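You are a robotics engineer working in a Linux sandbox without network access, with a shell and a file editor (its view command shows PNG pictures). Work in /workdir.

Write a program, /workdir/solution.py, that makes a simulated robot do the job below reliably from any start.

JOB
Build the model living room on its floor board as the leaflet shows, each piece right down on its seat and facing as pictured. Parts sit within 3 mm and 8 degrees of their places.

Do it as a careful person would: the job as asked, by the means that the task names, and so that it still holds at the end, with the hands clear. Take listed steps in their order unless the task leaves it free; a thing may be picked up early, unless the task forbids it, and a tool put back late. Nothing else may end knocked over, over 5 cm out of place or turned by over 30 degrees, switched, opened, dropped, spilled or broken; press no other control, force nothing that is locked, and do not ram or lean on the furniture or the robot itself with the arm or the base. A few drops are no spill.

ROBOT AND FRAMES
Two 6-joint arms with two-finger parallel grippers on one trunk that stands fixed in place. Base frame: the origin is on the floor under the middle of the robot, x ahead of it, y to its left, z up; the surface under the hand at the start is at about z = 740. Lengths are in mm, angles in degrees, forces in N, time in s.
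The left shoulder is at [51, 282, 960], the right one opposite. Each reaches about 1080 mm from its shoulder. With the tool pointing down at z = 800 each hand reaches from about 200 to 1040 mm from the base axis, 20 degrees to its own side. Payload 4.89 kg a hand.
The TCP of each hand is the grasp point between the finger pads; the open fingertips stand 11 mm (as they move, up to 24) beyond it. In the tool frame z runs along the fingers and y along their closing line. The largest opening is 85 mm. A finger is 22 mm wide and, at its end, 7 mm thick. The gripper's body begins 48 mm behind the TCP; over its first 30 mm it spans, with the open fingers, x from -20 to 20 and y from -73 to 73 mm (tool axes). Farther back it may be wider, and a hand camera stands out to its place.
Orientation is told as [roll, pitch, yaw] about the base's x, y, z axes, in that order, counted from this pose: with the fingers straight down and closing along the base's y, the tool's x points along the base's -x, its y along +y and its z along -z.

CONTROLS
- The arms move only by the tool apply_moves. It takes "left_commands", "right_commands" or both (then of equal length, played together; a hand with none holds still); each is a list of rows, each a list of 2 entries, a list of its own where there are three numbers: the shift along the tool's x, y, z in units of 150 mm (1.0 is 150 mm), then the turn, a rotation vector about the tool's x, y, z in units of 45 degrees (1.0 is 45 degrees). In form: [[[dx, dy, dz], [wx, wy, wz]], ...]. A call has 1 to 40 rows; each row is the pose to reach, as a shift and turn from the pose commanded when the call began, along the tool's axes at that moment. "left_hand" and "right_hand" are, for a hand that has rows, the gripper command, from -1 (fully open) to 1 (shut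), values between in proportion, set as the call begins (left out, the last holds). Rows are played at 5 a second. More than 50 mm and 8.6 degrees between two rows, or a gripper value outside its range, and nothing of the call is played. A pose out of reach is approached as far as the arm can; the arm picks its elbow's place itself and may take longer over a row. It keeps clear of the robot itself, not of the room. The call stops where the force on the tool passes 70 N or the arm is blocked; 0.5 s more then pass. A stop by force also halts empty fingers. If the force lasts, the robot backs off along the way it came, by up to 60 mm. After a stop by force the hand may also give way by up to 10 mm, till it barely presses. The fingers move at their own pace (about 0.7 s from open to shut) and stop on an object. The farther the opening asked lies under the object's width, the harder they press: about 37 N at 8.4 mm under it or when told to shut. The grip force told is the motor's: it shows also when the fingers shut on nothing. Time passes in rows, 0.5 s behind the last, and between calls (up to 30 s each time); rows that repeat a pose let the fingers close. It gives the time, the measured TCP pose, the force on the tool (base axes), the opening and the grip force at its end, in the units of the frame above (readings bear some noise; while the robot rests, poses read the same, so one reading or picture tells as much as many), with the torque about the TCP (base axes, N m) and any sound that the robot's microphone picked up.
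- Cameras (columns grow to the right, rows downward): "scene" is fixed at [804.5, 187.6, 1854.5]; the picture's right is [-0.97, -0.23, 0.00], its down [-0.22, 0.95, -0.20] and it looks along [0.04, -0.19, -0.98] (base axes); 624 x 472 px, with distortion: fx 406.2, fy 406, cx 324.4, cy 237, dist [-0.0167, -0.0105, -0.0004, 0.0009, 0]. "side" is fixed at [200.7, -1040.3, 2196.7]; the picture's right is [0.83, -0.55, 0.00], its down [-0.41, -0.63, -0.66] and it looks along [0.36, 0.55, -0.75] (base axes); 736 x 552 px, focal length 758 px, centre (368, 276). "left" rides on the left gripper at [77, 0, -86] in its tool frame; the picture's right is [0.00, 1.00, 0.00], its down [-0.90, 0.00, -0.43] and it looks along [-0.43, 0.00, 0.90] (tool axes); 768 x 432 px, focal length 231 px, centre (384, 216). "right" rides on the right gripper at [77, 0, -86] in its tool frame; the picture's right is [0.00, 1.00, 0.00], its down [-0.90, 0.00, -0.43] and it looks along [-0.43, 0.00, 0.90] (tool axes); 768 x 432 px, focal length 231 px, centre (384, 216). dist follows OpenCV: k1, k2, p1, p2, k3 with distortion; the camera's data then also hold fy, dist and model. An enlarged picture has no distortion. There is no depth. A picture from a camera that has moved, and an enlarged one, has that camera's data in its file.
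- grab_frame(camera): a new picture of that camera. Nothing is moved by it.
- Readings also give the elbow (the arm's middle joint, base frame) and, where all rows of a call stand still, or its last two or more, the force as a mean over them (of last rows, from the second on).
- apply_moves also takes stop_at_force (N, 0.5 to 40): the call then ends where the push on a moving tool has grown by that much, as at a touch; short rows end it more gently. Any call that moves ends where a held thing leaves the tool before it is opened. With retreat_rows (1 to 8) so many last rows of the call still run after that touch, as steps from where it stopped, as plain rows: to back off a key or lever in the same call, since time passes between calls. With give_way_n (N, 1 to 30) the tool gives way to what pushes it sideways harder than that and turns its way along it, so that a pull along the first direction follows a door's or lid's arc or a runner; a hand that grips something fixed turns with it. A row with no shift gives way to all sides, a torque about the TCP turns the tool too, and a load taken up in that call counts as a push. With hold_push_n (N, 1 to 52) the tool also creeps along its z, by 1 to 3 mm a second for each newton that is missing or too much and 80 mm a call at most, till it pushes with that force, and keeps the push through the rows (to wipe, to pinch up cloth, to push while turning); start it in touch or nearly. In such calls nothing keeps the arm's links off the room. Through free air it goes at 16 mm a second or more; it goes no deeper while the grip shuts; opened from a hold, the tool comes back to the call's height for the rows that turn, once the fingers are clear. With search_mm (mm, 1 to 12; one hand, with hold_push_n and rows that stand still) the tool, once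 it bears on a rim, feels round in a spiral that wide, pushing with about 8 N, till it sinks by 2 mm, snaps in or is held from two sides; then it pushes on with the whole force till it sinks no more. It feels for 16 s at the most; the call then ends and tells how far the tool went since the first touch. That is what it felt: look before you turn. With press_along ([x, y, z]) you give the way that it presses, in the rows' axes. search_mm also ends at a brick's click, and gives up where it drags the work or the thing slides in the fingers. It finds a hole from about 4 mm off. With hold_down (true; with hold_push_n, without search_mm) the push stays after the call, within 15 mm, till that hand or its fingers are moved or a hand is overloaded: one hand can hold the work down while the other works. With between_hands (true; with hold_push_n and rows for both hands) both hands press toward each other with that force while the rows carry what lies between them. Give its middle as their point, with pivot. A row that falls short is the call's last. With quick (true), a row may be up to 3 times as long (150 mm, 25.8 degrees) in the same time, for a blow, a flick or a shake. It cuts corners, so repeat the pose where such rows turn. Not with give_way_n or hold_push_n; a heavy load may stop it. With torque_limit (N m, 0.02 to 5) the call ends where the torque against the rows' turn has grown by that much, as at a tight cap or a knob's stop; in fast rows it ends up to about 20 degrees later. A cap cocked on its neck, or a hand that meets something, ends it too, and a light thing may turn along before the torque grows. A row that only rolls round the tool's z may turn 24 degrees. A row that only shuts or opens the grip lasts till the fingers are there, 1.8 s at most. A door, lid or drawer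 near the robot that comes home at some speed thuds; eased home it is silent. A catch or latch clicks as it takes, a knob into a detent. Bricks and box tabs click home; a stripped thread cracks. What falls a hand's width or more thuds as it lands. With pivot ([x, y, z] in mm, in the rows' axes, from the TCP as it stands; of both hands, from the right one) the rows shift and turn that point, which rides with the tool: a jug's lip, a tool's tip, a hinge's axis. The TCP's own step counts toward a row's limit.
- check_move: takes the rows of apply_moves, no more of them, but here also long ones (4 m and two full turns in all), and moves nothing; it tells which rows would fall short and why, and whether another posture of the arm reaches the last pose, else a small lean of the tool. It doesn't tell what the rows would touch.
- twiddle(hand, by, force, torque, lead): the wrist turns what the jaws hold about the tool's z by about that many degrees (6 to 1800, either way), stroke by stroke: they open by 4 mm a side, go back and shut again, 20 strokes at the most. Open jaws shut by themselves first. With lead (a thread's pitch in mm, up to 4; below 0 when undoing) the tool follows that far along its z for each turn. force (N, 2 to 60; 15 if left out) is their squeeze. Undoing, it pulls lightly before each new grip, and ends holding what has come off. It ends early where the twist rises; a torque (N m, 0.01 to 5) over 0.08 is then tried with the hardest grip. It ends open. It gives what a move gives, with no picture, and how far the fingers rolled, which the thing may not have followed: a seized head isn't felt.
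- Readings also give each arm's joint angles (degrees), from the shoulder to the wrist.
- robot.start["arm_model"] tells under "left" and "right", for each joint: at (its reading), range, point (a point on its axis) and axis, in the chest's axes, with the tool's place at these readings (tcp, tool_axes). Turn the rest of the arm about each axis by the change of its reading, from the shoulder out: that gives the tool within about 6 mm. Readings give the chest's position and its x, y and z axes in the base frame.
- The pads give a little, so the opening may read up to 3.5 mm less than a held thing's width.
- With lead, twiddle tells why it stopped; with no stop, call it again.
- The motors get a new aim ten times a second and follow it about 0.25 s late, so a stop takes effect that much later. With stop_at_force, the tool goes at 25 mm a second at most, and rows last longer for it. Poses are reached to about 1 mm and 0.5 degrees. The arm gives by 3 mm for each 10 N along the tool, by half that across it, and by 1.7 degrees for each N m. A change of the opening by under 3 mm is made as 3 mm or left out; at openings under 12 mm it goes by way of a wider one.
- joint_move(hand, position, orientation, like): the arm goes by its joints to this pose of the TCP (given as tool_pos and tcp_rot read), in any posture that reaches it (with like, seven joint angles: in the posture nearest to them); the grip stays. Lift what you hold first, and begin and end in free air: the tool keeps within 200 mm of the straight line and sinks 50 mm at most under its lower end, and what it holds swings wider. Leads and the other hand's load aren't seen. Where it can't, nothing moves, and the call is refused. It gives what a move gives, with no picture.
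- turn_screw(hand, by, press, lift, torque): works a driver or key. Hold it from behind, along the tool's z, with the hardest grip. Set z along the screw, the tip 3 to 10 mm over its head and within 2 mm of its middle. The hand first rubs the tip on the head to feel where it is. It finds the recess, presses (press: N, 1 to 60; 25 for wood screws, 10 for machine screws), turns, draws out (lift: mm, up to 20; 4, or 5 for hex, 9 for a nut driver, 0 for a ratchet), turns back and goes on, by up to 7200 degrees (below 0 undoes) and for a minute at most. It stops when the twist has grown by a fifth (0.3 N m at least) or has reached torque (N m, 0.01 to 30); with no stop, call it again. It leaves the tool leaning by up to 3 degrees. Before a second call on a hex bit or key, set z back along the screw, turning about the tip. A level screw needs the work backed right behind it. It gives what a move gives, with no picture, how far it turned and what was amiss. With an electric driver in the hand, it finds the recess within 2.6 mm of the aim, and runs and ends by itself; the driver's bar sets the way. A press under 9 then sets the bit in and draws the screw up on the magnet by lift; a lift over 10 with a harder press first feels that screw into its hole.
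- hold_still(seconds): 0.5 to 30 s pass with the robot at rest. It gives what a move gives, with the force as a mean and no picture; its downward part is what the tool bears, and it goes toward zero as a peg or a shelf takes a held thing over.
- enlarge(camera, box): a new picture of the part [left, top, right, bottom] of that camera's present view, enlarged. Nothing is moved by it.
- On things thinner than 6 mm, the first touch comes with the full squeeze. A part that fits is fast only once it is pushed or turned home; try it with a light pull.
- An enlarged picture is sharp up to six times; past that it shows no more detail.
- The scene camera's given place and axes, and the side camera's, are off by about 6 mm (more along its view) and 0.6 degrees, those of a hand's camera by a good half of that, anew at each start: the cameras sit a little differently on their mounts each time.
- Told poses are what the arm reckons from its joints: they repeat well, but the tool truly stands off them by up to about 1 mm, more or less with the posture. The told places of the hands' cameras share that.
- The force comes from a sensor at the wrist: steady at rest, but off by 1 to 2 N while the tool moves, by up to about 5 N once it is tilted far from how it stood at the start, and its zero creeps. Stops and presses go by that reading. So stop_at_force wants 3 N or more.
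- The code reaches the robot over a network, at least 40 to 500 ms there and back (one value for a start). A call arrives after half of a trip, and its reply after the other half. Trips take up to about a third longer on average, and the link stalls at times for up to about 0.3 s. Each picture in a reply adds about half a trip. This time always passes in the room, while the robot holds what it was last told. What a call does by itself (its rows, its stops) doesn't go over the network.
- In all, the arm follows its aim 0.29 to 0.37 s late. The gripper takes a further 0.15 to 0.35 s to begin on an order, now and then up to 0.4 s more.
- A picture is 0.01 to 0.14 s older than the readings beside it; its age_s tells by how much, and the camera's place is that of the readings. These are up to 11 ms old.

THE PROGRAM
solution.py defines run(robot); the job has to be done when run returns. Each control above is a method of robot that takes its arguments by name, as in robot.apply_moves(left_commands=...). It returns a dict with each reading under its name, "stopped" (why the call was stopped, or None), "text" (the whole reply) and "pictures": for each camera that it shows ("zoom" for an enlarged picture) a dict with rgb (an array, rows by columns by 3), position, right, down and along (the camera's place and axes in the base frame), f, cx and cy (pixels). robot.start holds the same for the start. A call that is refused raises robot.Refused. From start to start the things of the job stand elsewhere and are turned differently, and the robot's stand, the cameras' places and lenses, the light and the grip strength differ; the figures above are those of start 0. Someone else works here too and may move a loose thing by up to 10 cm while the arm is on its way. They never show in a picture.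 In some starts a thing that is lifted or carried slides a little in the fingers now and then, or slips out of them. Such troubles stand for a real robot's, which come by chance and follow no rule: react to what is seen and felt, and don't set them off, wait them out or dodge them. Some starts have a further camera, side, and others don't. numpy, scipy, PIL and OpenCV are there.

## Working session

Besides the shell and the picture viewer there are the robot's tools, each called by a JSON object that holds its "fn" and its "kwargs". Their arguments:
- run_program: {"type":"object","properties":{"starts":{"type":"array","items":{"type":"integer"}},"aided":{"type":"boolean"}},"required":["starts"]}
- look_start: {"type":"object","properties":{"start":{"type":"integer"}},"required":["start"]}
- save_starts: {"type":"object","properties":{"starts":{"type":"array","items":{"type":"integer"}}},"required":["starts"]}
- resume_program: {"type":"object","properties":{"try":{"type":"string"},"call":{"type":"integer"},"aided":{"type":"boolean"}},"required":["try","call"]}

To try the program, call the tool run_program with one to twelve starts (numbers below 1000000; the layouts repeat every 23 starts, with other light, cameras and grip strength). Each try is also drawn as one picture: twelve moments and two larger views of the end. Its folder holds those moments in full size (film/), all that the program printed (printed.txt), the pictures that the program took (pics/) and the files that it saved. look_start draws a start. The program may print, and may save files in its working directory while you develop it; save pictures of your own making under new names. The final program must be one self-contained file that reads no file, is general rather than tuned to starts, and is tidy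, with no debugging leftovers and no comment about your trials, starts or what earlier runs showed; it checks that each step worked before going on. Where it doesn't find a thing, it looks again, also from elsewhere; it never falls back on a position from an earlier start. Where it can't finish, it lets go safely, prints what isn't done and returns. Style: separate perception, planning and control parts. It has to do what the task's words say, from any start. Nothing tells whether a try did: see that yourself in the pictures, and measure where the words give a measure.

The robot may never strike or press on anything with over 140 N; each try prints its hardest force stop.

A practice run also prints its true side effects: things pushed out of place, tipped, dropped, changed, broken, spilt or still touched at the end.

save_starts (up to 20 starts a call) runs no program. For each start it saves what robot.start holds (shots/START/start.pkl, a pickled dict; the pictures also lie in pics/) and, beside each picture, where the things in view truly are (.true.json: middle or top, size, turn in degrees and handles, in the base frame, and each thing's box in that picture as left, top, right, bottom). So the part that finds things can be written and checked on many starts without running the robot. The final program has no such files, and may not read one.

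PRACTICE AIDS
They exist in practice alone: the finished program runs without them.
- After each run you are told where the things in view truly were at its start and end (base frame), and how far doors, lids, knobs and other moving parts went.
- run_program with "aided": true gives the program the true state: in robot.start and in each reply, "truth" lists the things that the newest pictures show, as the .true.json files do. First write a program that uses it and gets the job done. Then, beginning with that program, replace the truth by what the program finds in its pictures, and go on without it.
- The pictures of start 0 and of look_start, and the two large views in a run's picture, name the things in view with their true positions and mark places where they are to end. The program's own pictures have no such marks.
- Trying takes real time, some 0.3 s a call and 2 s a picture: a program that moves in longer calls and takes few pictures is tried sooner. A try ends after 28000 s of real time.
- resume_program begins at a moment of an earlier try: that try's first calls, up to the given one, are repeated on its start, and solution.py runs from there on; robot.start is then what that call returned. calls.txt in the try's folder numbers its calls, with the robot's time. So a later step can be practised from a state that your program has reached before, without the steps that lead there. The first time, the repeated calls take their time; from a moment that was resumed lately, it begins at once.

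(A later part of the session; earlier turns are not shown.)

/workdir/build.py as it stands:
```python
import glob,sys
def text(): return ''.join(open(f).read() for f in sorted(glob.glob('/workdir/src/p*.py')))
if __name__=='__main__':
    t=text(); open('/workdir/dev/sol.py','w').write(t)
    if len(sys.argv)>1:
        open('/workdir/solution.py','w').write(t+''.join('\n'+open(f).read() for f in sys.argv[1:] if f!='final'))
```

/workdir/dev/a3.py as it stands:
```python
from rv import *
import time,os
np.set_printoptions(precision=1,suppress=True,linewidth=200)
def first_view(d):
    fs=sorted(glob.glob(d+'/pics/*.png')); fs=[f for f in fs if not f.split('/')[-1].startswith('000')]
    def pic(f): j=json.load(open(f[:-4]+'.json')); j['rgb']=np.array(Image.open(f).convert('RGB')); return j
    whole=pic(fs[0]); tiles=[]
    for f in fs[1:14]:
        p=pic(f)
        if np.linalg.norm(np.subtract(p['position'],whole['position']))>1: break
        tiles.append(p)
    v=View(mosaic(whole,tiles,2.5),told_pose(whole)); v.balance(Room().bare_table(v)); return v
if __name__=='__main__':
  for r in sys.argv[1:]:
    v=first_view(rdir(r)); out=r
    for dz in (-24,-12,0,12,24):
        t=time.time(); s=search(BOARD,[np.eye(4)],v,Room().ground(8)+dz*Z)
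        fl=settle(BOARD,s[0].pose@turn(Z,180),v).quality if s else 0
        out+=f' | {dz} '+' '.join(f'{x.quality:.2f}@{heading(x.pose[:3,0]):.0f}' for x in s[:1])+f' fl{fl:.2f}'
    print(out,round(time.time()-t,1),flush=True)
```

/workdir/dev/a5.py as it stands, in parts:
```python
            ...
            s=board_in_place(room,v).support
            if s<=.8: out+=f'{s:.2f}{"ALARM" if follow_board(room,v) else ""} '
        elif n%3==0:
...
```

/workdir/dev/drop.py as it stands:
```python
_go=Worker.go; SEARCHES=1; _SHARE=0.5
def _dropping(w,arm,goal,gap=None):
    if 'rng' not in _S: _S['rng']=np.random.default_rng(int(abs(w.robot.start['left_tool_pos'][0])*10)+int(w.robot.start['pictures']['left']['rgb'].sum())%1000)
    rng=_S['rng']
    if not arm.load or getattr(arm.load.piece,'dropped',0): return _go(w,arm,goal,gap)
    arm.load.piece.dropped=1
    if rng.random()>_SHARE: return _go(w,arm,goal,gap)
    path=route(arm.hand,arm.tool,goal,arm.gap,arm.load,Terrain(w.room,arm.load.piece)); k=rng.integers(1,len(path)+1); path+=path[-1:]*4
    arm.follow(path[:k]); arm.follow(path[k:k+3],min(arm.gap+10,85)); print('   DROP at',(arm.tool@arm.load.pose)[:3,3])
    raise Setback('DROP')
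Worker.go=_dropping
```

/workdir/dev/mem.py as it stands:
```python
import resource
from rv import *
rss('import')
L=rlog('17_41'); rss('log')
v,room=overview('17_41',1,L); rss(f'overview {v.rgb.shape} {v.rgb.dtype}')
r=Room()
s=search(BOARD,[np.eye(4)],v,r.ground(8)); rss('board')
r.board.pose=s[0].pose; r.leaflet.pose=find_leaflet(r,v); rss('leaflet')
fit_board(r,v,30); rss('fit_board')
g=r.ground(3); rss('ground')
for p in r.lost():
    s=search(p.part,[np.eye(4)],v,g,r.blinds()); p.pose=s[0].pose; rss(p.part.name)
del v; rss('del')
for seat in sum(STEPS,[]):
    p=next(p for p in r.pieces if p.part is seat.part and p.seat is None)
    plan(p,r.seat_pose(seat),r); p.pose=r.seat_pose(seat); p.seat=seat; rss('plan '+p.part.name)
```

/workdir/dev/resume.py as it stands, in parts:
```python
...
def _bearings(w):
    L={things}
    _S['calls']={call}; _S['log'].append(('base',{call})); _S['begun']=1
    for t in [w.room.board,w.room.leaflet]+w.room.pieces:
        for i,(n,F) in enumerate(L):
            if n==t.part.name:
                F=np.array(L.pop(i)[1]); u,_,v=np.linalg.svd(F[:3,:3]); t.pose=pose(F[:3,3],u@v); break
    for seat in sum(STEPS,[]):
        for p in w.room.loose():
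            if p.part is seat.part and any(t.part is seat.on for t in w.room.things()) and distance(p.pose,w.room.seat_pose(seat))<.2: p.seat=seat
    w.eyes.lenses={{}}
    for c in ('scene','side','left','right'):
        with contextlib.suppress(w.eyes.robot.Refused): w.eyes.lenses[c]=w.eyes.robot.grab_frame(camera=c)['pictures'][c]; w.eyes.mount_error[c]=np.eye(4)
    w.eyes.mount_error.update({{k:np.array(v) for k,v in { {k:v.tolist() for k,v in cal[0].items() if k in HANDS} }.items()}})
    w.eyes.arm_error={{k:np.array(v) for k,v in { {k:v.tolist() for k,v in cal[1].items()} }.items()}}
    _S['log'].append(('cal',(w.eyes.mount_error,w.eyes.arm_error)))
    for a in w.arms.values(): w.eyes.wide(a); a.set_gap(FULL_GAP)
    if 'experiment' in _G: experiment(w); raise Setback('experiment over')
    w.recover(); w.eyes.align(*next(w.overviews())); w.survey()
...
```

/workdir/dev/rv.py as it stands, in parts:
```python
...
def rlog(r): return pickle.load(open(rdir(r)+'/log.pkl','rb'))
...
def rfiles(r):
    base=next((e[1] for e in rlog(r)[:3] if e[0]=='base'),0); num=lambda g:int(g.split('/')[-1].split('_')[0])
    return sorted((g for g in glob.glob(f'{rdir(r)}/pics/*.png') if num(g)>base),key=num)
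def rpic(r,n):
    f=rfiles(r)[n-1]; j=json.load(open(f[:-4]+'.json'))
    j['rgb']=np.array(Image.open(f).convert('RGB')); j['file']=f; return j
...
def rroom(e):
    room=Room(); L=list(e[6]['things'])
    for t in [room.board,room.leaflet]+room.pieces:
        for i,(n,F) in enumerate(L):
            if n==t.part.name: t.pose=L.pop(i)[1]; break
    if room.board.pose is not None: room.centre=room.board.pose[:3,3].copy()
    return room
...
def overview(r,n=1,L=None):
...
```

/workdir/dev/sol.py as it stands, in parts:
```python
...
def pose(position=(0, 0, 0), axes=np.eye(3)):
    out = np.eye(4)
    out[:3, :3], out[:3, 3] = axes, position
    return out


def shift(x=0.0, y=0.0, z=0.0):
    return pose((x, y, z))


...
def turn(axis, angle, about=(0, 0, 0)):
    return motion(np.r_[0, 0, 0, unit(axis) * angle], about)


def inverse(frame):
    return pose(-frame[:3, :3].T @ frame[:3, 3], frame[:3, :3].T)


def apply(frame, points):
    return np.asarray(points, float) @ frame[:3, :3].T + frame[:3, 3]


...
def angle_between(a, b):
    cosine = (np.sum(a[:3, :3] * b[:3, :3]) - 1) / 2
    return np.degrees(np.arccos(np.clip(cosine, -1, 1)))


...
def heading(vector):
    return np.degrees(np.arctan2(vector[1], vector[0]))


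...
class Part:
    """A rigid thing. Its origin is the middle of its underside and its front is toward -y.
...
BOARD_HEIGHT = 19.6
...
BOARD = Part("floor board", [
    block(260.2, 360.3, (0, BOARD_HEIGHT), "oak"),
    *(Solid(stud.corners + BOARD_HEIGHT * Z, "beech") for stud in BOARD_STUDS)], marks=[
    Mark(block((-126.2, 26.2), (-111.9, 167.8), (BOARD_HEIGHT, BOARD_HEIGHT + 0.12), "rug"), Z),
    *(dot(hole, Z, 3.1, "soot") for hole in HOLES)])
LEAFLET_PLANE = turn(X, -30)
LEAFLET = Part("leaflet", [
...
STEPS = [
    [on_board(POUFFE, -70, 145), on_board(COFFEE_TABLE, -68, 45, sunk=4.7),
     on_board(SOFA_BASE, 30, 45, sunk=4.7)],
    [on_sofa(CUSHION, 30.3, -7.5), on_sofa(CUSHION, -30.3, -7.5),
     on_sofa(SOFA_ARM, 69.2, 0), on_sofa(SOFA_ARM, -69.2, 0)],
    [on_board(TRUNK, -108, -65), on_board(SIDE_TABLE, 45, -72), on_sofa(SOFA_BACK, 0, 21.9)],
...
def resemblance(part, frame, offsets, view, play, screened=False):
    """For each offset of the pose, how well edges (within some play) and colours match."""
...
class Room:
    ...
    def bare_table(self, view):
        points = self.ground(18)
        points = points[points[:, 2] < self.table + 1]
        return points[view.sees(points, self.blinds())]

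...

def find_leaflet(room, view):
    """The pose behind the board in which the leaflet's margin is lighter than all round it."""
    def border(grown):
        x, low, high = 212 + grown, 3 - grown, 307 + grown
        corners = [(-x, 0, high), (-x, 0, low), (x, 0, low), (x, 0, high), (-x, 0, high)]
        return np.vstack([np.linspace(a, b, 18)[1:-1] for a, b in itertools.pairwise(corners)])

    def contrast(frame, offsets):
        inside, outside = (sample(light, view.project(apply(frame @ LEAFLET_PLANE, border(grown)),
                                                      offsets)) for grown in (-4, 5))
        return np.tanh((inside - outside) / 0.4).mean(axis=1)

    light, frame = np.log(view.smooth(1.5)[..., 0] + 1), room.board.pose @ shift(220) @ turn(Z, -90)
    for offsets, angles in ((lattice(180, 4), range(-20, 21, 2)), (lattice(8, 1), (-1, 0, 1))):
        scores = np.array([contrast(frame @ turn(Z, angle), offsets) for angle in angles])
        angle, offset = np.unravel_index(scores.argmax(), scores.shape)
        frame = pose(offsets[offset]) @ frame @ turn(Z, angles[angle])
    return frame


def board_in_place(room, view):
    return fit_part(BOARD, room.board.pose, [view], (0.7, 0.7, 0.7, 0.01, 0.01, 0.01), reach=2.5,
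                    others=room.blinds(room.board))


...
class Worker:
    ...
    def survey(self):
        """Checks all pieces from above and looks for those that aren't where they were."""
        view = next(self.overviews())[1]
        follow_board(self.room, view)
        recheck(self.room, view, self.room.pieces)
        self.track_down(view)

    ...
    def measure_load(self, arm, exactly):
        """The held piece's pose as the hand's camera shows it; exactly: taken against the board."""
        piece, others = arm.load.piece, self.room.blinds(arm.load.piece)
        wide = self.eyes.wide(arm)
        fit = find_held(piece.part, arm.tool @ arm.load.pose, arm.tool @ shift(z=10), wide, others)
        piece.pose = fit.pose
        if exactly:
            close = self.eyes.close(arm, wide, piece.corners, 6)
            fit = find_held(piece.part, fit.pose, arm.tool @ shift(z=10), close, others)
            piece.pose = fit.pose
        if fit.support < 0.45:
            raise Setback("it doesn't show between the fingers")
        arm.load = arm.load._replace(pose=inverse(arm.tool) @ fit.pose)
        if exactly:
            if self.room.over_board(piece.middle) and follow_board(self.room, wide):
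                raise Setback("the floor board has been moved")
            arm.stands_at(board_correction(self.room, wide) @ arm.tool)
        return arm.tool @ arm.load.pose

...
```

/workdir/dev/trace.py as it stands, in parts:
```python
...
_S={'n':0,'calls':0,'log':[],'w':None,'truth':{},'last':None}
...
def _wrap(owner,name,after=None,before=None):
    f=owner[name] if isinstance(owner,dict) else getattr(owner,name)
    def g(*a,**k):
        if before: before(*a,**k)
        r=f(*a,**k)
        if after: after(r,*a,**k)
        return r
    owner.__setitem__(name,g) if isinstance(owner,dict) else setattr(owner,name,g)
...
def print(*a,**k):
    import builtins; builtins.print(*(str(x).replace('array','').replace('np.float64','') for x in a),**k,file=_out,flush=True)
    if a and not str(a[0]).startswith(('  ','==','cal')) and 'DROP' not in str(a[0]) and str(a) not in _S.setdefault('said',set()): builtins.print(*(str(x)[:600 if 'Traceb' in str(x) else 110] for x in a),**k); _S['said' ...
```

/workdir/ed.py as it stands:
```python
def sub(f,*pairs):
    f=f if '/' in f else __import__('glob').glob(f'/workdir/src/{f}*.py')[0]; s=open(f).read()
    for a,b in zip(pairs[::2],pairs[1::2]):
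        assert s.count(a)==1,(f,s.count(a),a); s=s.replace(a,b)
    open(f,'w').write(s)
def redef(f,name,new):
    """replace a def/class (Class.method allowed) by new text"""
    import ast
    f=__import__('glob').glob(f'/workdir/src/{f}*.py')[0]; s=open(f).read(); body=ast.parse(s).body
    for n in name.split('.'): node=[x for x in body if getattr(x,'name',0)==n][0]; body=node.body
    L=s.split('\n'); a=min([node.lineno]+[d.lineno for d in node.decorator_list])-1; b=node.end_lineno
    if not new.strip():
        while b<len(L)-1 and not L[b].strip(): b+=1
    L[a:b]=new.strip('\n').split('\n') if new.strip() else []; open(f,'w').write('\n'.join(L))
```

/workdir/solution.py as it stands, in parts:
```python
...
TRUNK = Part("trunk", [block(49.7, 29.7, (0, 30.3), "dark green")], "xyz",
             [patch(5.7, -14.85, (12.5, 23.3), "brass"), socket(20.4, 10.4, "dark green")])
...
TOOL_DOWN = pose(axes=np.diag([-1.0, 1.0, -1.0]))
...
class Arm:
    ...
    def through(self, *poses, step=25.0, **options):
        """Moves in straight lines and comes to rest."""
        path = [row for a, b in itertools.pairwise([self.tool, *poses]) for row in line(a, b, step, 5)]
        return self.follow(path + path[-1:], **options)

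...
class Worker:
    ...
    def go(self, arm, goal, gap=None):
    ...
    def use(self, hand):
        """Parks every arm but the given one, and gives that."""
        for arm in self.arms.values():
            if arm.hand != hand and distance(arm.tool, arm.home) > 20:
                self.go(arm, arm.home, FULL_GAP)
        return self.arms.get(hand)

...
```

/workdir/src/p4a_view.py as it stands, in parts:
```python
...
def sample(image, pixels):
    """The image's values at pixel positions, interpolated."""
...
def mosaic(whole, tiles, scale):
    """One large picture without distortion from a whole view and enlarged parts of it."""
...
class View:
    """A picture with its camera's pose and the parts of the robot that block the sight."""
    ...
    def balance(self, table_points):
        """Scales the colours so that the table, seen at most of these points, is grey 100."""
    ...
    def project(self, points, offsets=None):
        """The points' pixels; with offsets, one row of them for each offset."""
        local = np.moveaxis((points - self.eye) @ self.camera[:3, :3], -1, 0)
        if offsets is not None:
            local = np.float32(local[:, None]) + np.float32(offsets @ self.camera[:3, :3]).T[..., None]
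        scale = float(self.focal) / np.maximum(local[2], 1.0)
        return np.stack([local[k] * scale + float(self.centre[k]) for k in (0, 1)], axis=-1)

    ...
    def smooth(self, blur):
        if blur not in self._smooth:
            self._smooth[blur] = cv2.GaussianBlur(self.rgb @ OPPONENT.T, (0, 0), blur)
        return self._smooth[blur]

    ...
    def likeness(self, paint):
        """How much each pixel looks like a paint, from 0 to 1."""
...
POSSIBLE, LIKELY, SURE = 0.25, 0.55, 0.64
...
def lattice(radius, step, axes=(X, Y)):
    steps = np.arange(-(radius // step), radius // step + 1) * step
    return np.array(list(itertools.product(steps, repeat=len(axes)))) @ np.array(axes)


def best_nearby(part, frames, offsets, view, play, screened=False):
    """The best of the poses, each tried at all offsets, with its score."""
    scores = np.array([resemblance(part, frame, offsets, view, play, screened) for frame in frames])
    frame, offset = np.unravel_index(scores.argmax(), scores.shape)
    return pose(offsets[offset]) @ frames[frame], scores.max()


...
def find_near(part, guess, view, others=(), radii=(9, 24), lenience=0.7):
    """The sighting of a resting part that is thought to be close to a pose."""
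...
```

```bash
cd /workdir && cat > tmp/e1.py <<'E'
from ed import *
redef('p4b','follow_board','''
def follow_board(room, view, radius):
    """Tells whether the view shows that the board has been moved; follows it within a radius."""
    board, fit = room.board, board_in_place(room, view)
    if fit.support > 0.85 or fit.seen < 300:
        return False
    frames = [turn(Z, 1.5 * k, board.middle) @ board.pose
              for k in range(-radius // 6, radius // 6 + 1)]
    guess = best_nearby(BOARD, frames, lattice(radius, 3), view, 3.0, screened=True)[0]
    riders, sightings = [piece for piece in room.pieces if piece.seat is not None], []
    for frame in (board.pose, guess):
        drift = shift(z=-1.5) @ frame @ inverse(board.pose)
        others = [(piece.part.solids, drift @ piece.pose) for piece in riders]
        sightings.append(find_near(BOARD, frame, view, others, [9], lenience=1))
    found = max(sightings, key=lambda sighting: sighting.quality)
    moved = (found.quality > max(fit.support + 0.1, SURE)
             and np.abs(apply(found.pose - board.pose, BOARD.hull.corners)).max() > 2)
    if moved:
        for thing in (*riders, board):
            thing.pose = found.pose @ inverse(board.pose) @ thing.pose
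    return moved or fit.support < 0.35
''')
sub('p6','follow_board(self.room, view)','follow_board(self.room, view, 120)','follow_board(self.room, wide)','follow_board(self.room, wide, 24)')
sub('/workdir/dev/resume.py',"    for seat in sum(STEPS,[]):","    w.room.centre=w.room.board.pose[:3,3].copy()\n    for seat in sum(STEPS,[]):")
E
PYTHONPATH=. python3 tmp/e1.py && python3 build.py && cd dev && sed -i 's/follow_board(room,v)/follow_board(room,v,24)/g' a5.py && cat > a6.py <<'E'
from rv import *
import time
rng=np.random.default_rng(0)
for r in sys.argv[1:]:
    L=rlog(r); fs=rfiles(r); n=max(i for i,f in enumerate(fs) if 'scene' in f)+1
    v0,room0=overview(r,1,L); e=[e for e in L if e[0]=='fit'][-1]; room=rroom(e)
    v=View(mosaic(rpic(r,n),[rpic(r,k) for k in range(n+1,len(fs)+1)],2.5),v0.camera); v.balance(room.bare_table(v)); del v0
    for p in room.pieces: p.seat=1
    out=f'{r} {board_in_place(room,v).support:.2f} {follow_board(room,v,120)} '
    for d in (3,6,15,40,100,100):
        room=rroom(e); B=room.board.pose
        for p in room.pieces: p.seat=1
        a=rng.uniform(0,6.3); D=shift(d*np.cos(a),d*np.sin(a))@turn(Z,rng.uniform(-1,1)*d/5,B[:3,3])
        for t in [room.board]+room.pieces: t.pose=D@t.pose
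        s=board_in_place(room,v).support; t=time.time(); m=follow_board(room,v,120)
        out+=f'{d}:{s:.2f}{"" if m else "MISS"}>{np.abs(apply(room.board.pose-B,BOARD.hull.corners)).max():.1f} '
    print(out,round(time.time()-t),flush=True)
E
(python3 a5.py false 17_41 17_42 17_43 17_46 17_58 17_63 12_27 12_31 12_49 12_67 16_28 16_33 | grep -c ALARM > ../tmp/m1.txt 2>&1 & (python3 a5.py true 17_41 17_42 17_43; python3 a6.py 17_41 17_42 17_43 17_46 17_58 17_63) > ../tmp/m2.txt 2>&1; wait); cat ../tmp/m1.txt ../tmp/m2.txt
```

```text
0
38 17_41: 100:0.12>149.3 40:0.21>56.0 40:0.11>0.2 100:0.17>155.8 6:0.40>0.7 100:0.21>128.2 100:0.34>78.6 3:0.82MISS>3.1 15:0.27>13.8 3:0.47>0.5 40:0.21>65.3 6:0.30>6.4 
38 17_42: 100:0.12>126.6 40:0.24>40.4 6:0.38>0.2 6:0.52>0.5 40:0.12>39.4 15:0.36>0.7 6:0.48>0.4 100:0.30>131.3 15:0.40>0.4 40:0.17>45.7 15:0.21>0.4 3:0.59>0.7 
38 17_43: 15:0.17>20.0 15:0.18>0.3 100:0.22>143.1 40:0.14>0.5 15:0.34>5.1 40:0.26>38.6 3:0.48>0.1 15:0.46>0.6 100:0.38MISS>103.7 40:0.40MISS>42.0 6:0.30>0.4 40:0.17>41.7 
17_41 0.97 False 3:0.93MISS>2.9 6:0.35>0.1 15:0.32>19.5 40:0.12>42.9 100:0.06>155.8 100:0.19>146.0  2
17_42 0.81 False 3:0.54>0.0 6:0.33>0.0 15:0.26>11.8 40:0.16>40.9 100:0.24>0.0 100:0.02>102.7  2
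17_43 0.83 False 3:0.83MISS>2.7 6:0.42>0.2 15:0.30>15.9 40:0.16>41.3 100:0.15>0.2 100:0.07>123.5  2
17_46 0.98 False 3:0.82>0.1 6:0.68>0.1 15:0.15>0.1 40:0.13>0.1 100:0.09>0.1 100:0.12>12.5  2
17_58 0.91 False 3:0.73>0.1 6:0.34>0.1 15:0.27>0.1 40:0.06>47.7 100:0.04>135.2 100:0.14>0.1  1
17_63 0.92 False 3:0.77>0.1 6:0.71>0.1 15:0.34>16.6 40:0.18>55.4 100:0.06>120.6 100:0.04>126.7  2
```

```bash
cd /workdir/dev && cat > a7.py <<'E'
import sol
from rv import *
_b=sol.best_nearby; _f=sol.find_near
B0=None
def b(*a,**k):
    r=_b(*a,**k)
    if len(a[2])>1000: print('  coarse',r[0][:2,3].round(1),round(heading(r[0][:3,0]),1),round(r[1],3),'true score',resemblance(BOARD,shift(865,-75,740),lattice(3,3),a[3],3.0).max())
    return r
def f(*a,**k):
    r=_f(*a,**k); print('  near',r.pose[:2,3].round(1),round(heading(r.pose[:3,0]),1),round(r.quality,2)); return r
sol.best_nearby=b; sol.find_near=f
exec(open('a6.py').read())
E
python3 a7.py 17_63
```

```text
  coarse [845.9 -67.5] -5.7 0.206 true score 0.17323571
  near [864.1 -75.1] -0.1 0.9
  near [855.6 -75.2] -0.1 0.61
  coarse [849.1 -67.8] -6.6 0.205 true score 0.17323571
  near [864.1 -87.3] -0.0 0.54
  near [856.5 -73.5] -5.7 0.25
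  coarse [833.  -76.2] 0.6 0.21 true score 0.17323571
  near [833.9 -99.3] 3.9 0.09
  near [833.5 -75.1] -0.1 0.38
  coarse [834.1 -76. ] 0.8 0.211 true score 0.17323571
  near [ 768.  -102.3] 17.9 0.06
  near [840.3 -75.1] -0.1 0.4
  coarse [860.5 -76. ] -1.9 0.267 true score 0.17323571
  near [ 909.7 -157.6] -23.2 0.13
  near [864.1 -75.1] -0.1 0.92
17_63 0.92 False 3:0.87MISS>2.9 6:0.35>0.1 15:0.27>19.5 40:0.08>42.9 100:0.06>155.8 100:0.12>0.1  2
```

```bash
cd /workdir && cat > tmp/e1.py <<'E'
from ed import *
sub('p4b','guess = best_nearby(BOARD, frames, lattice(radius, 3), view, 3.0, screened=True)[0]','guess = best_nearby(BARE_BOARD, frames, lattice(radius, 3), view, 3.0, screened=True)[0]')
sub('p2','LEAFLET_PLANE = ','BARE_BOARD = Part("floor board", BOARD.solids[:1])\nLEAFLET_PLANE = ')
E
PYTHONPATH=. python3 tmp/e1.py && python3 build.py && cd dev && (python3 a5.py true 17_41 17_42 17_43 > ../tmp/m1.txt 2>&1 & python3 a6.py 17_41 17_42 17_43 17_46 17_58 17_63 > ../tmp/m2.txt 2>&1; wait); cat ../tmp/m1.txt ../tmp/m2.txt
```

```text
38 17_41: 100:0.12>149.3 40:0.21>56.0 40:0.11>42.9 100:0.17>155.8 6:0.40>0.7 100:0.21>128.2 100:0.34>78.6 3:0.82MISS>3.1 15:0.27>0.7 3:0.47>0.5 40:0.21>65.3 6:0.30>6.4 
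38 17_42: 100:0.12>126.6 40:0.24>40.4 6:0.38>0.2 6:0.52>0.5 40:0.12>39.4 15:0.36>0.7 6:0.48>0.4 100:0.30>131.3 15:0.40>23.1 40:0.17>45.7 15:0.21>3.4 3:0.59>0.7 
38 17_43: 15:0.17>20.0 15:0.18>0.3 100:0.22>143.1 40:0.14>0.5 15:0.34>0.1 40:0.26>38.6 3:0.48>0.1 15:0.46>0.5 100:0.38MISS>103.7 40:0.40MISS>42.0 6:0.30>0.4 40:0.17>41.7 
17_41 0.97 False 3:0.93MISS>2.9 6:0.35>0.1 15:0.32>0.1 40:0.12>0.1 100:0.06>0.1 100:0.19>0.1  2
17_42 0.81 False 3:0.54>0.0 6:0.33>0.0 15:0.26>0.0 40:0.16>40.9 100:0.24>0.0 100:0.02>102.7  2
17_43 0.83 False 3:0.83MISS>2.7 6:0.42>0.2 15:0.30>15.9 40:0.16>41.3 100:0.15>0.2 100:0.07>123.5  2
17_46 0.98 False 3:0.82>0.1 6:0.68>0.1 15:0.15>0.1 40:0.13>0.1 100:0.09>0.1 100:0.12>0.1  2
17_58 0.91 False 3:0.73>0.1 6:0.34>0.1 15:0.27>0.1 40:0.06>0.1 100:0.04>135.2 100:0.14>0.1  2
17_63 0.92 False 3:0.77>0.1 6:0.71>0.1 15:0.34>16.6 40:0.18>55.4 100:0.06>120.6 100:0.04>126.7  2
```

```bash
cd /workdir && cat > tmp/e1.py <<'E'
from ed import *
sub('p2','BARE_BOARD = Part("floor board", BOARD.solids[:1])\n','')
redef('p4b','find_leaflet','''
def by_its_rim(view, image, sheet, size, frame, radius):
    """The pose, within a radius of the frame, in which a rectangle's margin stands out best in
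    the image from all round it; sheet is the rectangle's pose in that frame."""
    def rim(grown):
        corners = np.array([X + Y, Y - X, -X - Y, X - Y, X + Y]) * (np.r_[size, 0] / 2 + grown)
        return np.vstack([np.linspace(a, b, 18)[1:-1] for a, b in itertools.pairwise(corners)])

    def contrast(turned, offsets):
        inside, outside = (sample(image, view.project(apply(turned @ sheet, rim(grown)), offsets))
                           for grown in (-4, 5))
        return np.tanh((inside - outside) / 0.4).mean(axis=1)

    for offsets, angles in ((lattice(radius, 4), range(-20, 21, 2)), (lattice(8, 1), (-1, 0, 1))):
        scores = np.array([contrast(frame @ turn(Z, angle), offsets) for angle in angles])
        angle, offset = np.unravel_index(scores.argmax(), scores.shape)
        frame = pose(offsets[offset]) @ frame @ turn(Z, angles[angle])
    return frame


def find_leaflet(room, view):
    """The pose of the leaflet, which stands somewhere behind the board."""
    light, sheet = np.log(view.smooth(1.5)[..., 0] + 1), LEAFLET_PLANE @ shift(z=155) @ turn(X, 90)
    behind = room.board.pose @ shift(220) @ turn(Z, -90)
    return by_its_rim(view, light, sheet, (424, 304), behind, 180)
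''')
sub('p4b','''    frames = [turn(Z, 1.5 * k, board.middle) @ board.pose
              for k in range(-radius // 6, radius // 6 + 1)]
    guess = best_nearby(BARE_BOARD, frames, lattice(radius, 3), view, 3.0, screened=True)[0]
''','''    wood = np.maximum(view.likeness("oak"), view.likeness("rug"))
    guess = by_its_rim(view, wood, shift(z=BOARD_HEIGHT), BOARD.size[:2], board.pose, radius)
''')
E
PYTHONPATH=. python3 tmp/e1.py && python3 build.py && cd dev && (python3 a5.py true 17_41 17_42 17_43 > ../tmp/m1.txt 2>&1 & python3 a6.py 17_41 17_42 17_43 17_46 17_58 17_63 > ../tmp/m2.txt 2>&1; wait); cat ../tmp/m1.txt ../tmp/m2.txt; python3 - <<'E'
from a3 import *
for r in ('17_41','17_63'):
    v,room=overview(r); print(room.leaflet.pose[:3,3],find_leaflet(room,v)[:3,3],angle_between(room.leaflet.pose,find_leaflet(room,v)))
E
```

```text
38 17_41: 100:0.12>68.0 40:0.21>56.0 40:0.11>0.2 100:0.17>155.8 6:0.40>0.7 100:0.21>128.2 100:0.34>78.6 3:0.82MISS>3.1 15:0.27>0.9 3:0.47>0.5 40:0.21>65.3 6:0.30>0.6 
38 17_42: 100:0.12>126.6 40:0.24>40.4 6:0.38>0.2 6:0.52>0.5 40:0.12>39.4 15:0.36>0.7 6:0.48>0.4 100:0.30>131.3 15:0.40>0.4 40:0.17>45.7 15:0.21>0.4 3:0.59>0.7 
38 17_43: 15:0.17>20.0 15:0.18>0.3 100:0.22>143.1 40:0.14>0.5 15:0.34>0.1 40:0.26>38.6 3:0.48>0.1 15:0.46>0.6 100:0.38MISS>103.7 40:0.40MISS>42.0 6:0.30>0.4 40:0.17>41.7 
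17_41 0.97 False 3:0.93MISS>2.9 6:0.35>0.1 15:0.32>0.1 40:0.12>0.1 100:0.06>0.1 100:0.19>0.1  1
17_42 0.81 False 3:0.54>0.0 6:0.33>0.0 15:0.26>0.0 40:0.16>0.0 100:0.24>0.0 100:0.02>0.0  1
17_43 0.83 False 3:0.83MISS>2.7 6:0.42>0.2 15:0.30>0.2 40:0.16>0.2 100:0.15>0.2 100:0.07>0.2  1
17_46 0.98 False 3:0.82>0.1 6:0.68>0.1 15:0.15>0.1 40:0.13>0.1 100:0.09>0.1 100:0.12>0.1  1
17_58 0.91 False 3:0.73>0.1 6:0.34>0.1 15:0.27>0.1 40:0.06>0.1 100:0.04>0.1 100:0.14>0.1  1
17_63 0.92 False 3:0.77>0.1 6:0.71>0.1 15:0.34>0.1 40:0.18>0.1 100:0.06>0.1 100:0.04>0.1  1
[1061.6  -82.8  740. ] [1061.6  -82.8  740. ] 0.0
[1073.1  -79.2  740.2] [1073.1  -79.2  740.2] 0.0
```

```bash
cd /workdir && sed -i 's/return moved or fit.support < 0.35/return moved or fit.support < 0.45/' src/p4b_room.py && cat >> dev/drop.py <<'E'
_att=attempt
def attempt(w,seat,wary):
    if seat.part is TRUNK and not _S.get('shoved') and _S['rng'].random()<.6:
        _S['shoved']=1; arm=w.use('left'); T=lambda x,z:w.room.board.pose@shift(x,30,z)@TOOL_DOWN
        w.go(arm,T(-155,120),0); arm.through(T(-155,32),stop_at_force=6) or arm.through(T(-141+_S['rng'].uniform(5,22),32),T(-155,32),step=3); arm.through(T(-155,120)); print('   SHOVED')
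    return _att(w,seat,wary)
E
cat >> dev/trace.py <<'E'
_wrap(_G,'follow_board',lambda r,room,view,radius:r and print('   BOARD moved',radius,room.board.pose[:3,3],heading(room.board.pose[:3,0]).round(1)))
E
sed -i 's/SEARCHES=1/SEARCHES=2/' dev/drop.py; python3 build.py dev/trace.py dev/drop.py && python3 -c "
import ast;ast.parse(open('solution.py').read())" && cd dev && python3 lint.py | tail -50 && python3 mem.py | sed -n '3,4p;24,25p'
```

```text
never used: set()
long lines 34 lines 2645
overview (1180, 1560, 3) float32 peak 265 now 145
board peak 329 now 315
lamp shade peak 494 now 494
del peak 494 now 213
```

{"fn": "run_program", "kwargs": {"starts": [38,39,45,55,51,56], "aided": true}}

```text
start 38: the program ran to its end; ended at 3280 s after 1690 calls; force stops 0; side effects: none; picture: runs/019_start38/film.png
truly, at the start (base frame, mm): model window wall middle [1092.0, 268.0, 797.0], turned -99.0 degrees; model fireplace wall middle [1098.0, -372.0, 797.0], turned -102.0 degrees; model sofa base middle [741.0, 223.0, 759.0], turned -75.0 degrees; model sofa arm middle [771.0, 375.0, 753.0], turned -107.0 degrees; model seat cushion middle [854.0, 187.0, 746.0], turned -104.0 degrees; model sofa arm middle [896.0, 263.0, 753.0], turned -71.0 degrees; model seat cushion middle [935.0, 162.0, 746.0], turned -78.0 degrees; model sofa back middle [1012.0, 254.0, 761.0], turned -117.0 degrees; model coffee table middle [748.0, -380.0, 760.0], turned -73.0 degrees; model sideboard middle [963.0, -352.0, 775.0], turned -90.0 degrees; model armchair middle [681.0, -503.0, 766.0], turned -119.0 degrees; model trunk middle [1013.0, -451.0, 755.0], turned -84.0 degrees; model pouffe middle [849.0, -308.0, 755.0], turned -70.0 degrees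; model side table middle [832.0, -414.0, 762.0], turned -98.0 degrees; model tree middle [907.0, -498.0, 772.0], turned -75.0 degrees; model lamp stand middle [911.0, -339.0, 788.0], turned -98.0 degrees
truly, at the end (base frame, mm): model window wall middle [982.0, -5.0, 817.0], turned -90.0 degrees; model fireplace wall middle [979.0, -183.0, 817.0], turned -90.0 degrees; model sofa base middle [897.0, -30.0, 774.0], turned -90.0 degrees; model sofa arm middle [897.0, 39.0, 801.0], turned -90.0 degrees; model seat cushion middle [890.0, -60.0, 794.0], turned -90.0 degrees; model sofa arm middle [897.0, -98.0, 801.0], turned -90.0 degrees; model seat cushion middle [890.0, 1.0, 794.0], turned -90.0 degrees; model sofa back middle [865.0, 256.0, 800.0], turned -120.0 degrees; model coffee table middle [799.0, -30.0, 775.0], turned -90.0 degrees; model sideboard middle [807.0, -232.0, 795.0], turned -180.0 degrees; model armchair middle [832.0, -150.0, 786.0], turned 180.0 degrees; model trunk middle [759.0, -139.0, 775.0], turned -90.0 degrees; model pouffe middle [797.0, 70.0, 775.0], turned -64.0 degrees; model side table middle [912.0, -146.0, 782.0], turned -105.0 degrees; model tree middle [922.0, -225.0, 792.0], turned -75.0 degrees; model lamp stand middle [922.0, 78.0, 808.0], turned -90.0 degrees
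Not in place: sofa back.
end calls 1690 pics 820 t 3278.7 real 4337 cpu 821

start 39: the program ran to its end; ended at 4455 s after 2386 calls; force stops 0; side effects: none; picture: runs/019_start39/film.png
truly, at the start (base frame, mm): model window wall middle [1076.0, 259.0, 797.0], turned -92.0 degrees; model fireplace wall middle [1084.0, -374.0, 797.0], turned -70.0 degrees; model sofa base middle [647.0, 161.0, 759.0], turned -129.0 degrees; model sofa arm middle [873.0, 329.0, 753.0], turned -75.0 degrees; model seat cushion middle [801.0, 162.0, 746.0], turned -90.0 degrees; model sofa arm middle [770.0, 320.0, 753.0], turned -89.0 degrees; model seat cushion middle [890.0, 210.0, 746.0], turned -67.0 degrees; model sofa back middle [983.0, 246.0, 761.0], turned -96.0 degrees; model coffee table middle [732.0, -387.0, 760.0], turned -100.0 degrees; model sideboard middle [970.0, -384.0, 775.0], turned -98.0 degrees; model armchair middle [628.0, -364.0, 766.0], turned -110.0 degrees; model trunk middle [984.0, -522.0, 755.0], turned -105.0 degrees; model pouffe middle [852.0, -317.0, 755.0], turned -99.0 degrees; model side table middle [830.0, -413.0, 762.0], turned -130.0 degrees; model tree middle [809.0, -506.0, 772.0], turned -126.0 degrees; model lamp stand middle [910.0, -325.0, 788.0], turned -90.0 degrees
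truly, at the end (base frame, mm): model window wall middle [1076.0, 259.0, 797.0], turned -92.0 degrees; model fireplace wall middle [983.0, -184.0, 817.0], turned -90.0 degrees; model sofa base middle [594.0, 165.0, 759.0], turned -120.0 degrees; model sofa arm middle [873.0, 329.0, 753.0], turned -75.0 degrees; model seat cushion middle [801.0, 162.0, 746.0], turned -90.0 degrees; model sofa arm middle [770.0, 320.0, 753.0], turned -89.0 degrees; model seat cushion middle [890.0, 210.0, 746.0], turned -67.0 degrees; model sofa back middle [861.0, 95.0, 781.0], turned -92.0 degrees; model coffee table middle [803.0, -31.0, 775.0], turned -90.0 degrees; model sideboard middle [811.0, -232.0, 795.0], turned 180.0 degrees; model armchair middle [836.0, -150.0, 786.0], turned -180.0 degrees; model trunk middle [763.0, -140.0, 775.0], turned -90.0 degrees; model pouffe middle [801.0, 69.0, 775.0], turned -96.0 degrees; model side table middle [916.0, -147.0, 782.0], turned -180.0 degrees; model tree middle [926.0, -225.0, 792.0], turned -126.0 degrees; model lamp stand middle [926.0, 77.0, 808.0], turned -90.0 degrees
trunk: the floor board has been moved
sideboard: stopped in row 7 (right hand): the held thing left the tool; the commanded pose is now the measured
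window wall: there is no room to grip it
window wall: stopped in row 3 (left hand): the held thing left the tool; the commanded pose is now the measure
Not in place: sofa base, seat cushion, seat cushion, sofa arm, sofa arm, sofa back, window wall.
end calls 2386 pics 1154 t 4453.6 real 5199 cpu 924

start 45: the program ran to its end; ended at 2375 s after 1131 calls; force stops 0; side effects: none; picture: runs/019_start45/film.png
truly, at the start (base frame, mm): model window wall middle [1030.0, 271.0, 797.0], turned -98.0 degrees; model fireplace wall middle [1055.0, -408.0, 797.0], turned -95.0 degrees; model sofa base middle [654.0, 168.0, 759.0], turned -76.0 degrees; model sofa arm middle [847.0, 338.0, 753.0], turned -114.0 degrees; model seat cushion middle [753.0, 184.0, 746.0], turned -126.0 degrees; model sofa arm middle [783.0, 276.0, 753.0], turned -120.0 degrees; model seat cushion middle [893.0, 211.0, 746.0], turned -70.0 degrees; model sofa back middle [925.0, 354.0, 761.0], turned -76.0 degrees; model coffee table middle [734.0, -382.0, 760.0], turned -91.0 degrees; model sideboard middle [978.0, -348.0, 775.0], turned -85.0 degrees; model armchair middle [637.0, -385.0, 766.0], turned -94.0 degrees; model trunk middle [995.0, -459.0, 755.0], turned -98.0 degrees; model pouffe middle [809.0, -299.0, 755.0], turned -86.0 degrees; model side table middle [830.0, -415.0, 762.0], turned -89.0 degrees; model tree middle [819.0, -356.0, 772.0], turned -109.0 degrees; model lamp stand middle [915.0, -343.0, 788.0], turned -104.0 degrees
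truly, at the end (base frame, mm): model window wall middle [996.0, -7.0, 817.0], turned -90.0 degrees; model fireplace wall middle [1020.0, -200.0, 768.0], turned -99.0 degrees; model sofa base middle [911.0, -31.0, 774.0], turned -90.0 degrees; model sofa arm middle [911.0, 38.0, 801.0], turned 89.0 degrees; model seat cushion middle [903.0, -1.0, 794.0], turned 90.0 degrees; model sofa arm middle [910.0, -99.0, 801.0], turned -90.0 degrees; model seat cushion middle [903.0, -60.0, 794.0], turned -90.0 degrees; model sofa back middle [933.0, -30.0, 809.0], turned -90.0 degrees; model coffee table middle [812.0, -30.0, 775.0], turned -91.0 degrees; model sideboard middle [818.0, -232.0, 795.0], turned 179.0 degrees; model armchair middle [845.0, -150.0, 786.0], turned 179.0 degrees; model trunk middle [772.0, -139.0, 775.0], turned -91.0 degrees; model pouffe middle [811.0, 70.0, 775.0], turned -74.0 degrees; model side table middle [949.0, -148.0, 777.0], turned -99.0 degrees; model tree middle [931.0, -308.0, 755.0], turned -81.0 degrees; model lamp stand middle [937.0, 77.0, 808.0], turned -90.0 degrees
trunk: the floor board has been moved
fireplace wall: it isn't where it was
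fireplace wall: there is no room to grip it
window wall: it has been moved
Not in place: tree, fireplace wall.
end calls 1131 pics 652 t 2374.7 real 4488 cpu 2010

start 55: the program ran to its end; ended at 1523 s after 866 calls; force stops 0; side effects: none; picture: runs/019_start55/film.png
truly, at the start (base frame, mm): model window wall middle [1089.0, 294.0, 797.0], turned -121.0 degrees; model fireplace wall middle [1038.0, -402.0, 797.0], turned -90.0 degrees; model sofa base middle [649.0, 141.0, 759.0], turned -119.0 degrees; model sofa arm middle [866.0, 333.0, 753.0], turned -112.0 degrees; model seat cushion middle [821.0, 209.0, 746.0], turned -99.0 degrees; model sofa arm middle [769.0, 316.0, 753.0], turned -112.0 degrees; model seat cushion middle [938.0, 204.0, 746.0], turned -81.0 degrees; model sofa back middle [951.0, 346.0, 761.0], turned -102.0 degrees; model coffee table middle [652.0, -325.0, 760.0], turned -95.0 degrees; model sideboard middle [985.0, -381.0, 775.0], turned -94.0 degrees; model armchair middle [703.0, -483.0, 766.0], turned -109.0 degrees; model trunk middle [907.0, -524.0, 755.0], turned -101.0 degrees; model pouffe middle [730.0, -309.0, 755.0], turned -77.0 degrees; model side table middle [800.0, -420.0, 762.0], turned -87.0 degrees; model tree middle [817.0, -498.0, 772.0], turned -104.0 degrees; model lamp stand middle [854.0, -330.0, 788.0], turned -88.0 degrees
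truly, at the end (base frame, mm): model window wall middle [1089.0, 294.0, 797.0], turned -121.0 degrees; model fireplace wall middle [988.0, -192.0, 822.0], turned -90.0 degrees; model sofa base middle [907.0, -30.0, 774.0], turned -90.0 degrees; model sofa arm middle [907.0, -99.0, 801.0], turned -90.0 degrees; model seat cushion middle [900.0, 0.0, 794.0], turned -91.0 degrees; model sofa arm middle [907.0, 38.0, 801.0], turned 90.0 degrees; model seat cushion middle [899.0, -60.0, 794.0], turned -90.0 degrees; model sofa back middle [929.0, -31.0, 809.0], turned -90.0 degrees; model coffee table middle [809.0, -30.0, 775.0], turned -90.0 degrees; model sideboard middle [816.0, -232.0, 795.0], turned 180.0 degrees; model armchair middle [841.0, -150.0, 786.0], turned 179.0 degrees; model trunk middle [769.0, -140.0, 775.0], turned -90.0 degrees; model pouffe middle [808.0, 70.0, 775.0], turned -74.0 degrees; model side table middle [922.0, -148.0, 782.0], turned -95.0 degrees; model tree middle [931.0, -226.0, 792.0], turned 133.0 degrees; model lamp stand middle [933.0, 77.0, 808.0], turned -90.0 degrees
tree: it isn't where it was
window wall: it isn't where it was
Traceback (most recent call last):
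  File "solution.py", line 2625, in build
    attempt(worker, seats[k][1], wary=not troublesome)
    ~~~~~~~^^^^^^^^^^^^^^^^^^^^^^^^^^^^^^^^^^^^^^^^^^^
  File "solution.py", line 2751, in attempt
    return _att(w,seat,wary)
  File "solution.py", line 2678, in g
    r=f(*a,**k)
  File "solution.py", line 2586, in attempt
    clear_away(worker, in_the_way(piece, place, room), neighbours=2)
    ~~~~~~~~~~^^^^^^^^^^^^^^^^^^^^^^^^^^^^^^^^^^^^^^^^^^^^^^^^^^^^^^
  File "solution.py", line 2547, in clear_away
    worker.inspect(piece, piece.pose, *worker.look_at(pie
end calls 866 pics 464 t 1521.5 real 2213 cpu 406

start 51: the program ran to its end; ended at 2507 s after 1130 calls; force stops 0; side effects: none; picture: runs/019_start51/film.png
truly, at the start (base frame, mm): model window wall middle [1036.0, 289.0, 797.0], turned -100.0 degrees; model fireplace wall middle [1054.0, -363.0, 797.0], turned -91.0 degrees; model sofa base middle [707.0, 222.0, 759.0], turned -71.0 degrees; model sofa arm middle [805.0, 359.0, 753.0], turned -61.0 degrees; model seat cushion middle [837.0, 237.0, 746.0], turned -93.0 degrees; model sofa arm middle [913.0, 235.0, 753.0], turned -84.0 degrees; model seat cushion middle [938.0, 168.0, 746.0], turned -78.0 degrees; model sofa back middle [914.0, 355.0, 761.0], turned -81.0 degrees; model coffee table middle [674.0, -266.0, 760.0], turned -107.0 degrees; model sideboard middle [976.0, -379.0, 775.0], turned -78.0 degrees; model armchair middle [772.0, -504.0, 766.0], turned -67.0 degrees; model trunk middle [968.0, -523.0, 755.0], turned -128.0 degrees; model pouffe middle [830.0, -321.0, 755.0], turned -57.0 degrees; model side table middle [836.0, -410.0, 762.0], turned -73.0 degrees; model tree middle [890.0, -499.0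, 772.0], turned -71.0 degrees; model lamp stand middle [911.0, -354.0, 788.0], turned -87.0 degrees
truly, at the end (base frame, mm): model window wall middle [993.0, -7.0, 817.0], turned -91.0 degrees; model fireplace wall middle [988.0, -185.0, 817.0], turned -91.0 degrees; model sofa base middle [907.0, -31.0, 774.0], turned -91.0 degrees; model sofa arm middle [908.0, 38.0, 801.0], turned -91.0 degrees; model seat cushion middle [900.0, 0.0, 794.0], turned -91.0 degrees; model sofa arm middle [906.0, -100.0, 801.0], turned -91.0 degrees; model seat cushion middle [899.0, -61.0, 794.0], turned -91.0 degrees; model sofa back middle [929.0, -31.0, 809.0], turned -91.0 degrees; model coffee table middle [809.0, -30.0, 775.0], turned -90.0 degrees; model sideboard middle [816.0, -232.0, 795.0], turned 179.0 degrees; model armchair middle [841.0, -150.0, 786.0], turned 179.0 degrees; model trunk middle [768.0, -139.0, 775.0], turned -91.0 degrees; model pouffe middle [808.0, 70.0, 775.0], turned -57.0 degrees; model side table middle [921.0, -148.0, 782.0], turned -83.0 degrees; model tree middle [930.0, -226.0, 792.0], turned -72.0 degrees; model lamp stand middle [933.0, 77.0, 808.0], turned 150.0 degrees
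trunk: the floor board has been moved
trunk: stopped in row 5 (left hand): the held thing left the tool; the commanded pose is now the measured one
fireplace wall: it isn't where it was
fireplace wall: stopped in row 4 (right hand): the held thing left the tool; the commanded pose is now the mea
lamp shade: there is no room to grip it
Not in place: lamp shade.
end calls 1130 pics 646 t 2497.3 real 3629 cpu 966

start 56: the program ran to its end; ended at 1708 s after 891 calls; force stops 0; side effects: none; picture: runs/019_start56/film.png
truly, at the start (base frame, mm): model window wall middle [1023.0, 312.0, 797.0], turned -96.0 degrees; model fireplace wall middle [1089.0, -405.0, 797.0], turned -102.0 degrees; model sofa base middle [750.0, 236.0, 759.0], turned -68.0 degrees; model sofa arm middle [738.0, 366.0, 753.0], turned -99.0 degrees; model seat cushion middle [844.0, 205.0, 746.0], turned -86.0 degrees; model sofa arm middle [850.0, 290.0, 753.0], turned -90.0 degrees; model seat cushion middle [938.0, 177.0, 746.0], turned -98.0 degrees; model sofa back middle [913.0, 326.0, 761.0], turned -80.0 degrees; model coffee table middle [679.0, -239.0, 760.0], turned -80.0 degrees; model sideboard middle [970.0, -365.0, 775.0], turned -86.0 degrees; model armchair middle [684.0, -407.0, 766.0], turned -85.0 degrees; model trunk middle [943.0, -504.0, 755.0], turned -112.0 degrees; model pouffe middle [775.0, -307.0, 755.0], turned -121.0 degrees; model side table middle [785.0, -423.0, 762.0], turned -105.0 degrees; model tree middle [746.0, -494.0, 772.0], turned -110.0 degrees; model lamp stand middle [858.0, -324.0, 788.0], turned -71.0 degrees
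truly, at the end (base frame, mm): model window wall middle [980.0, -6.0, 817.0], turned -90.0 degrees; model fireplace wall middle [977.0, -183.0, 817.0], turned -90.0 degrees; model sofa base middle [895.0, -30.0, 774.0], turned -90.0 degrees; model sofa arm middle [895.0, 39.0, 801.0], turned -90.0 degrees; model seat cushion middle [887.0, -60.0, 794.0], turned -90.0 degrees; model sofa arm middle [895.0, -99.0, 801.0], turned 90.0 degrees; model seat cushion middle [887.0, 0.0, 794.0], turned -90.0 degrees; model sofa back middle [917.0, -30.0, 809.0], turned -90.0 degrees; model coffee table middle [797.0, -30.0, 775.0], turned -90.0 degrees; model sideboard middle [805.0, -232.0, 795.0], turned 180.0 degrees; model armchair middle [830.0, -150.0, 786.0], turned -180.0 degrees; model trunk middle [757.0, -140.0, 775.0], turned -90.0 degrees; model pouffe middle [795.0, 70.0, 775.0], turned -122.0 degrees; model side table middle [910.0, -147.0, 782.0], turned -111.0 degrees; model tree middle [920.0, -225.0, 792.0], turned 163.0 degrees; model lamp stand middle [920.0, 78.0, 808.0], turned -90.0 degrees
sofa base: it has been moved
tree: it isn't where it was
coffee table: it isn't where it was
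The model is built.
end calls 891 pics 480 t 1706.6 real 2533 cpu 534
```

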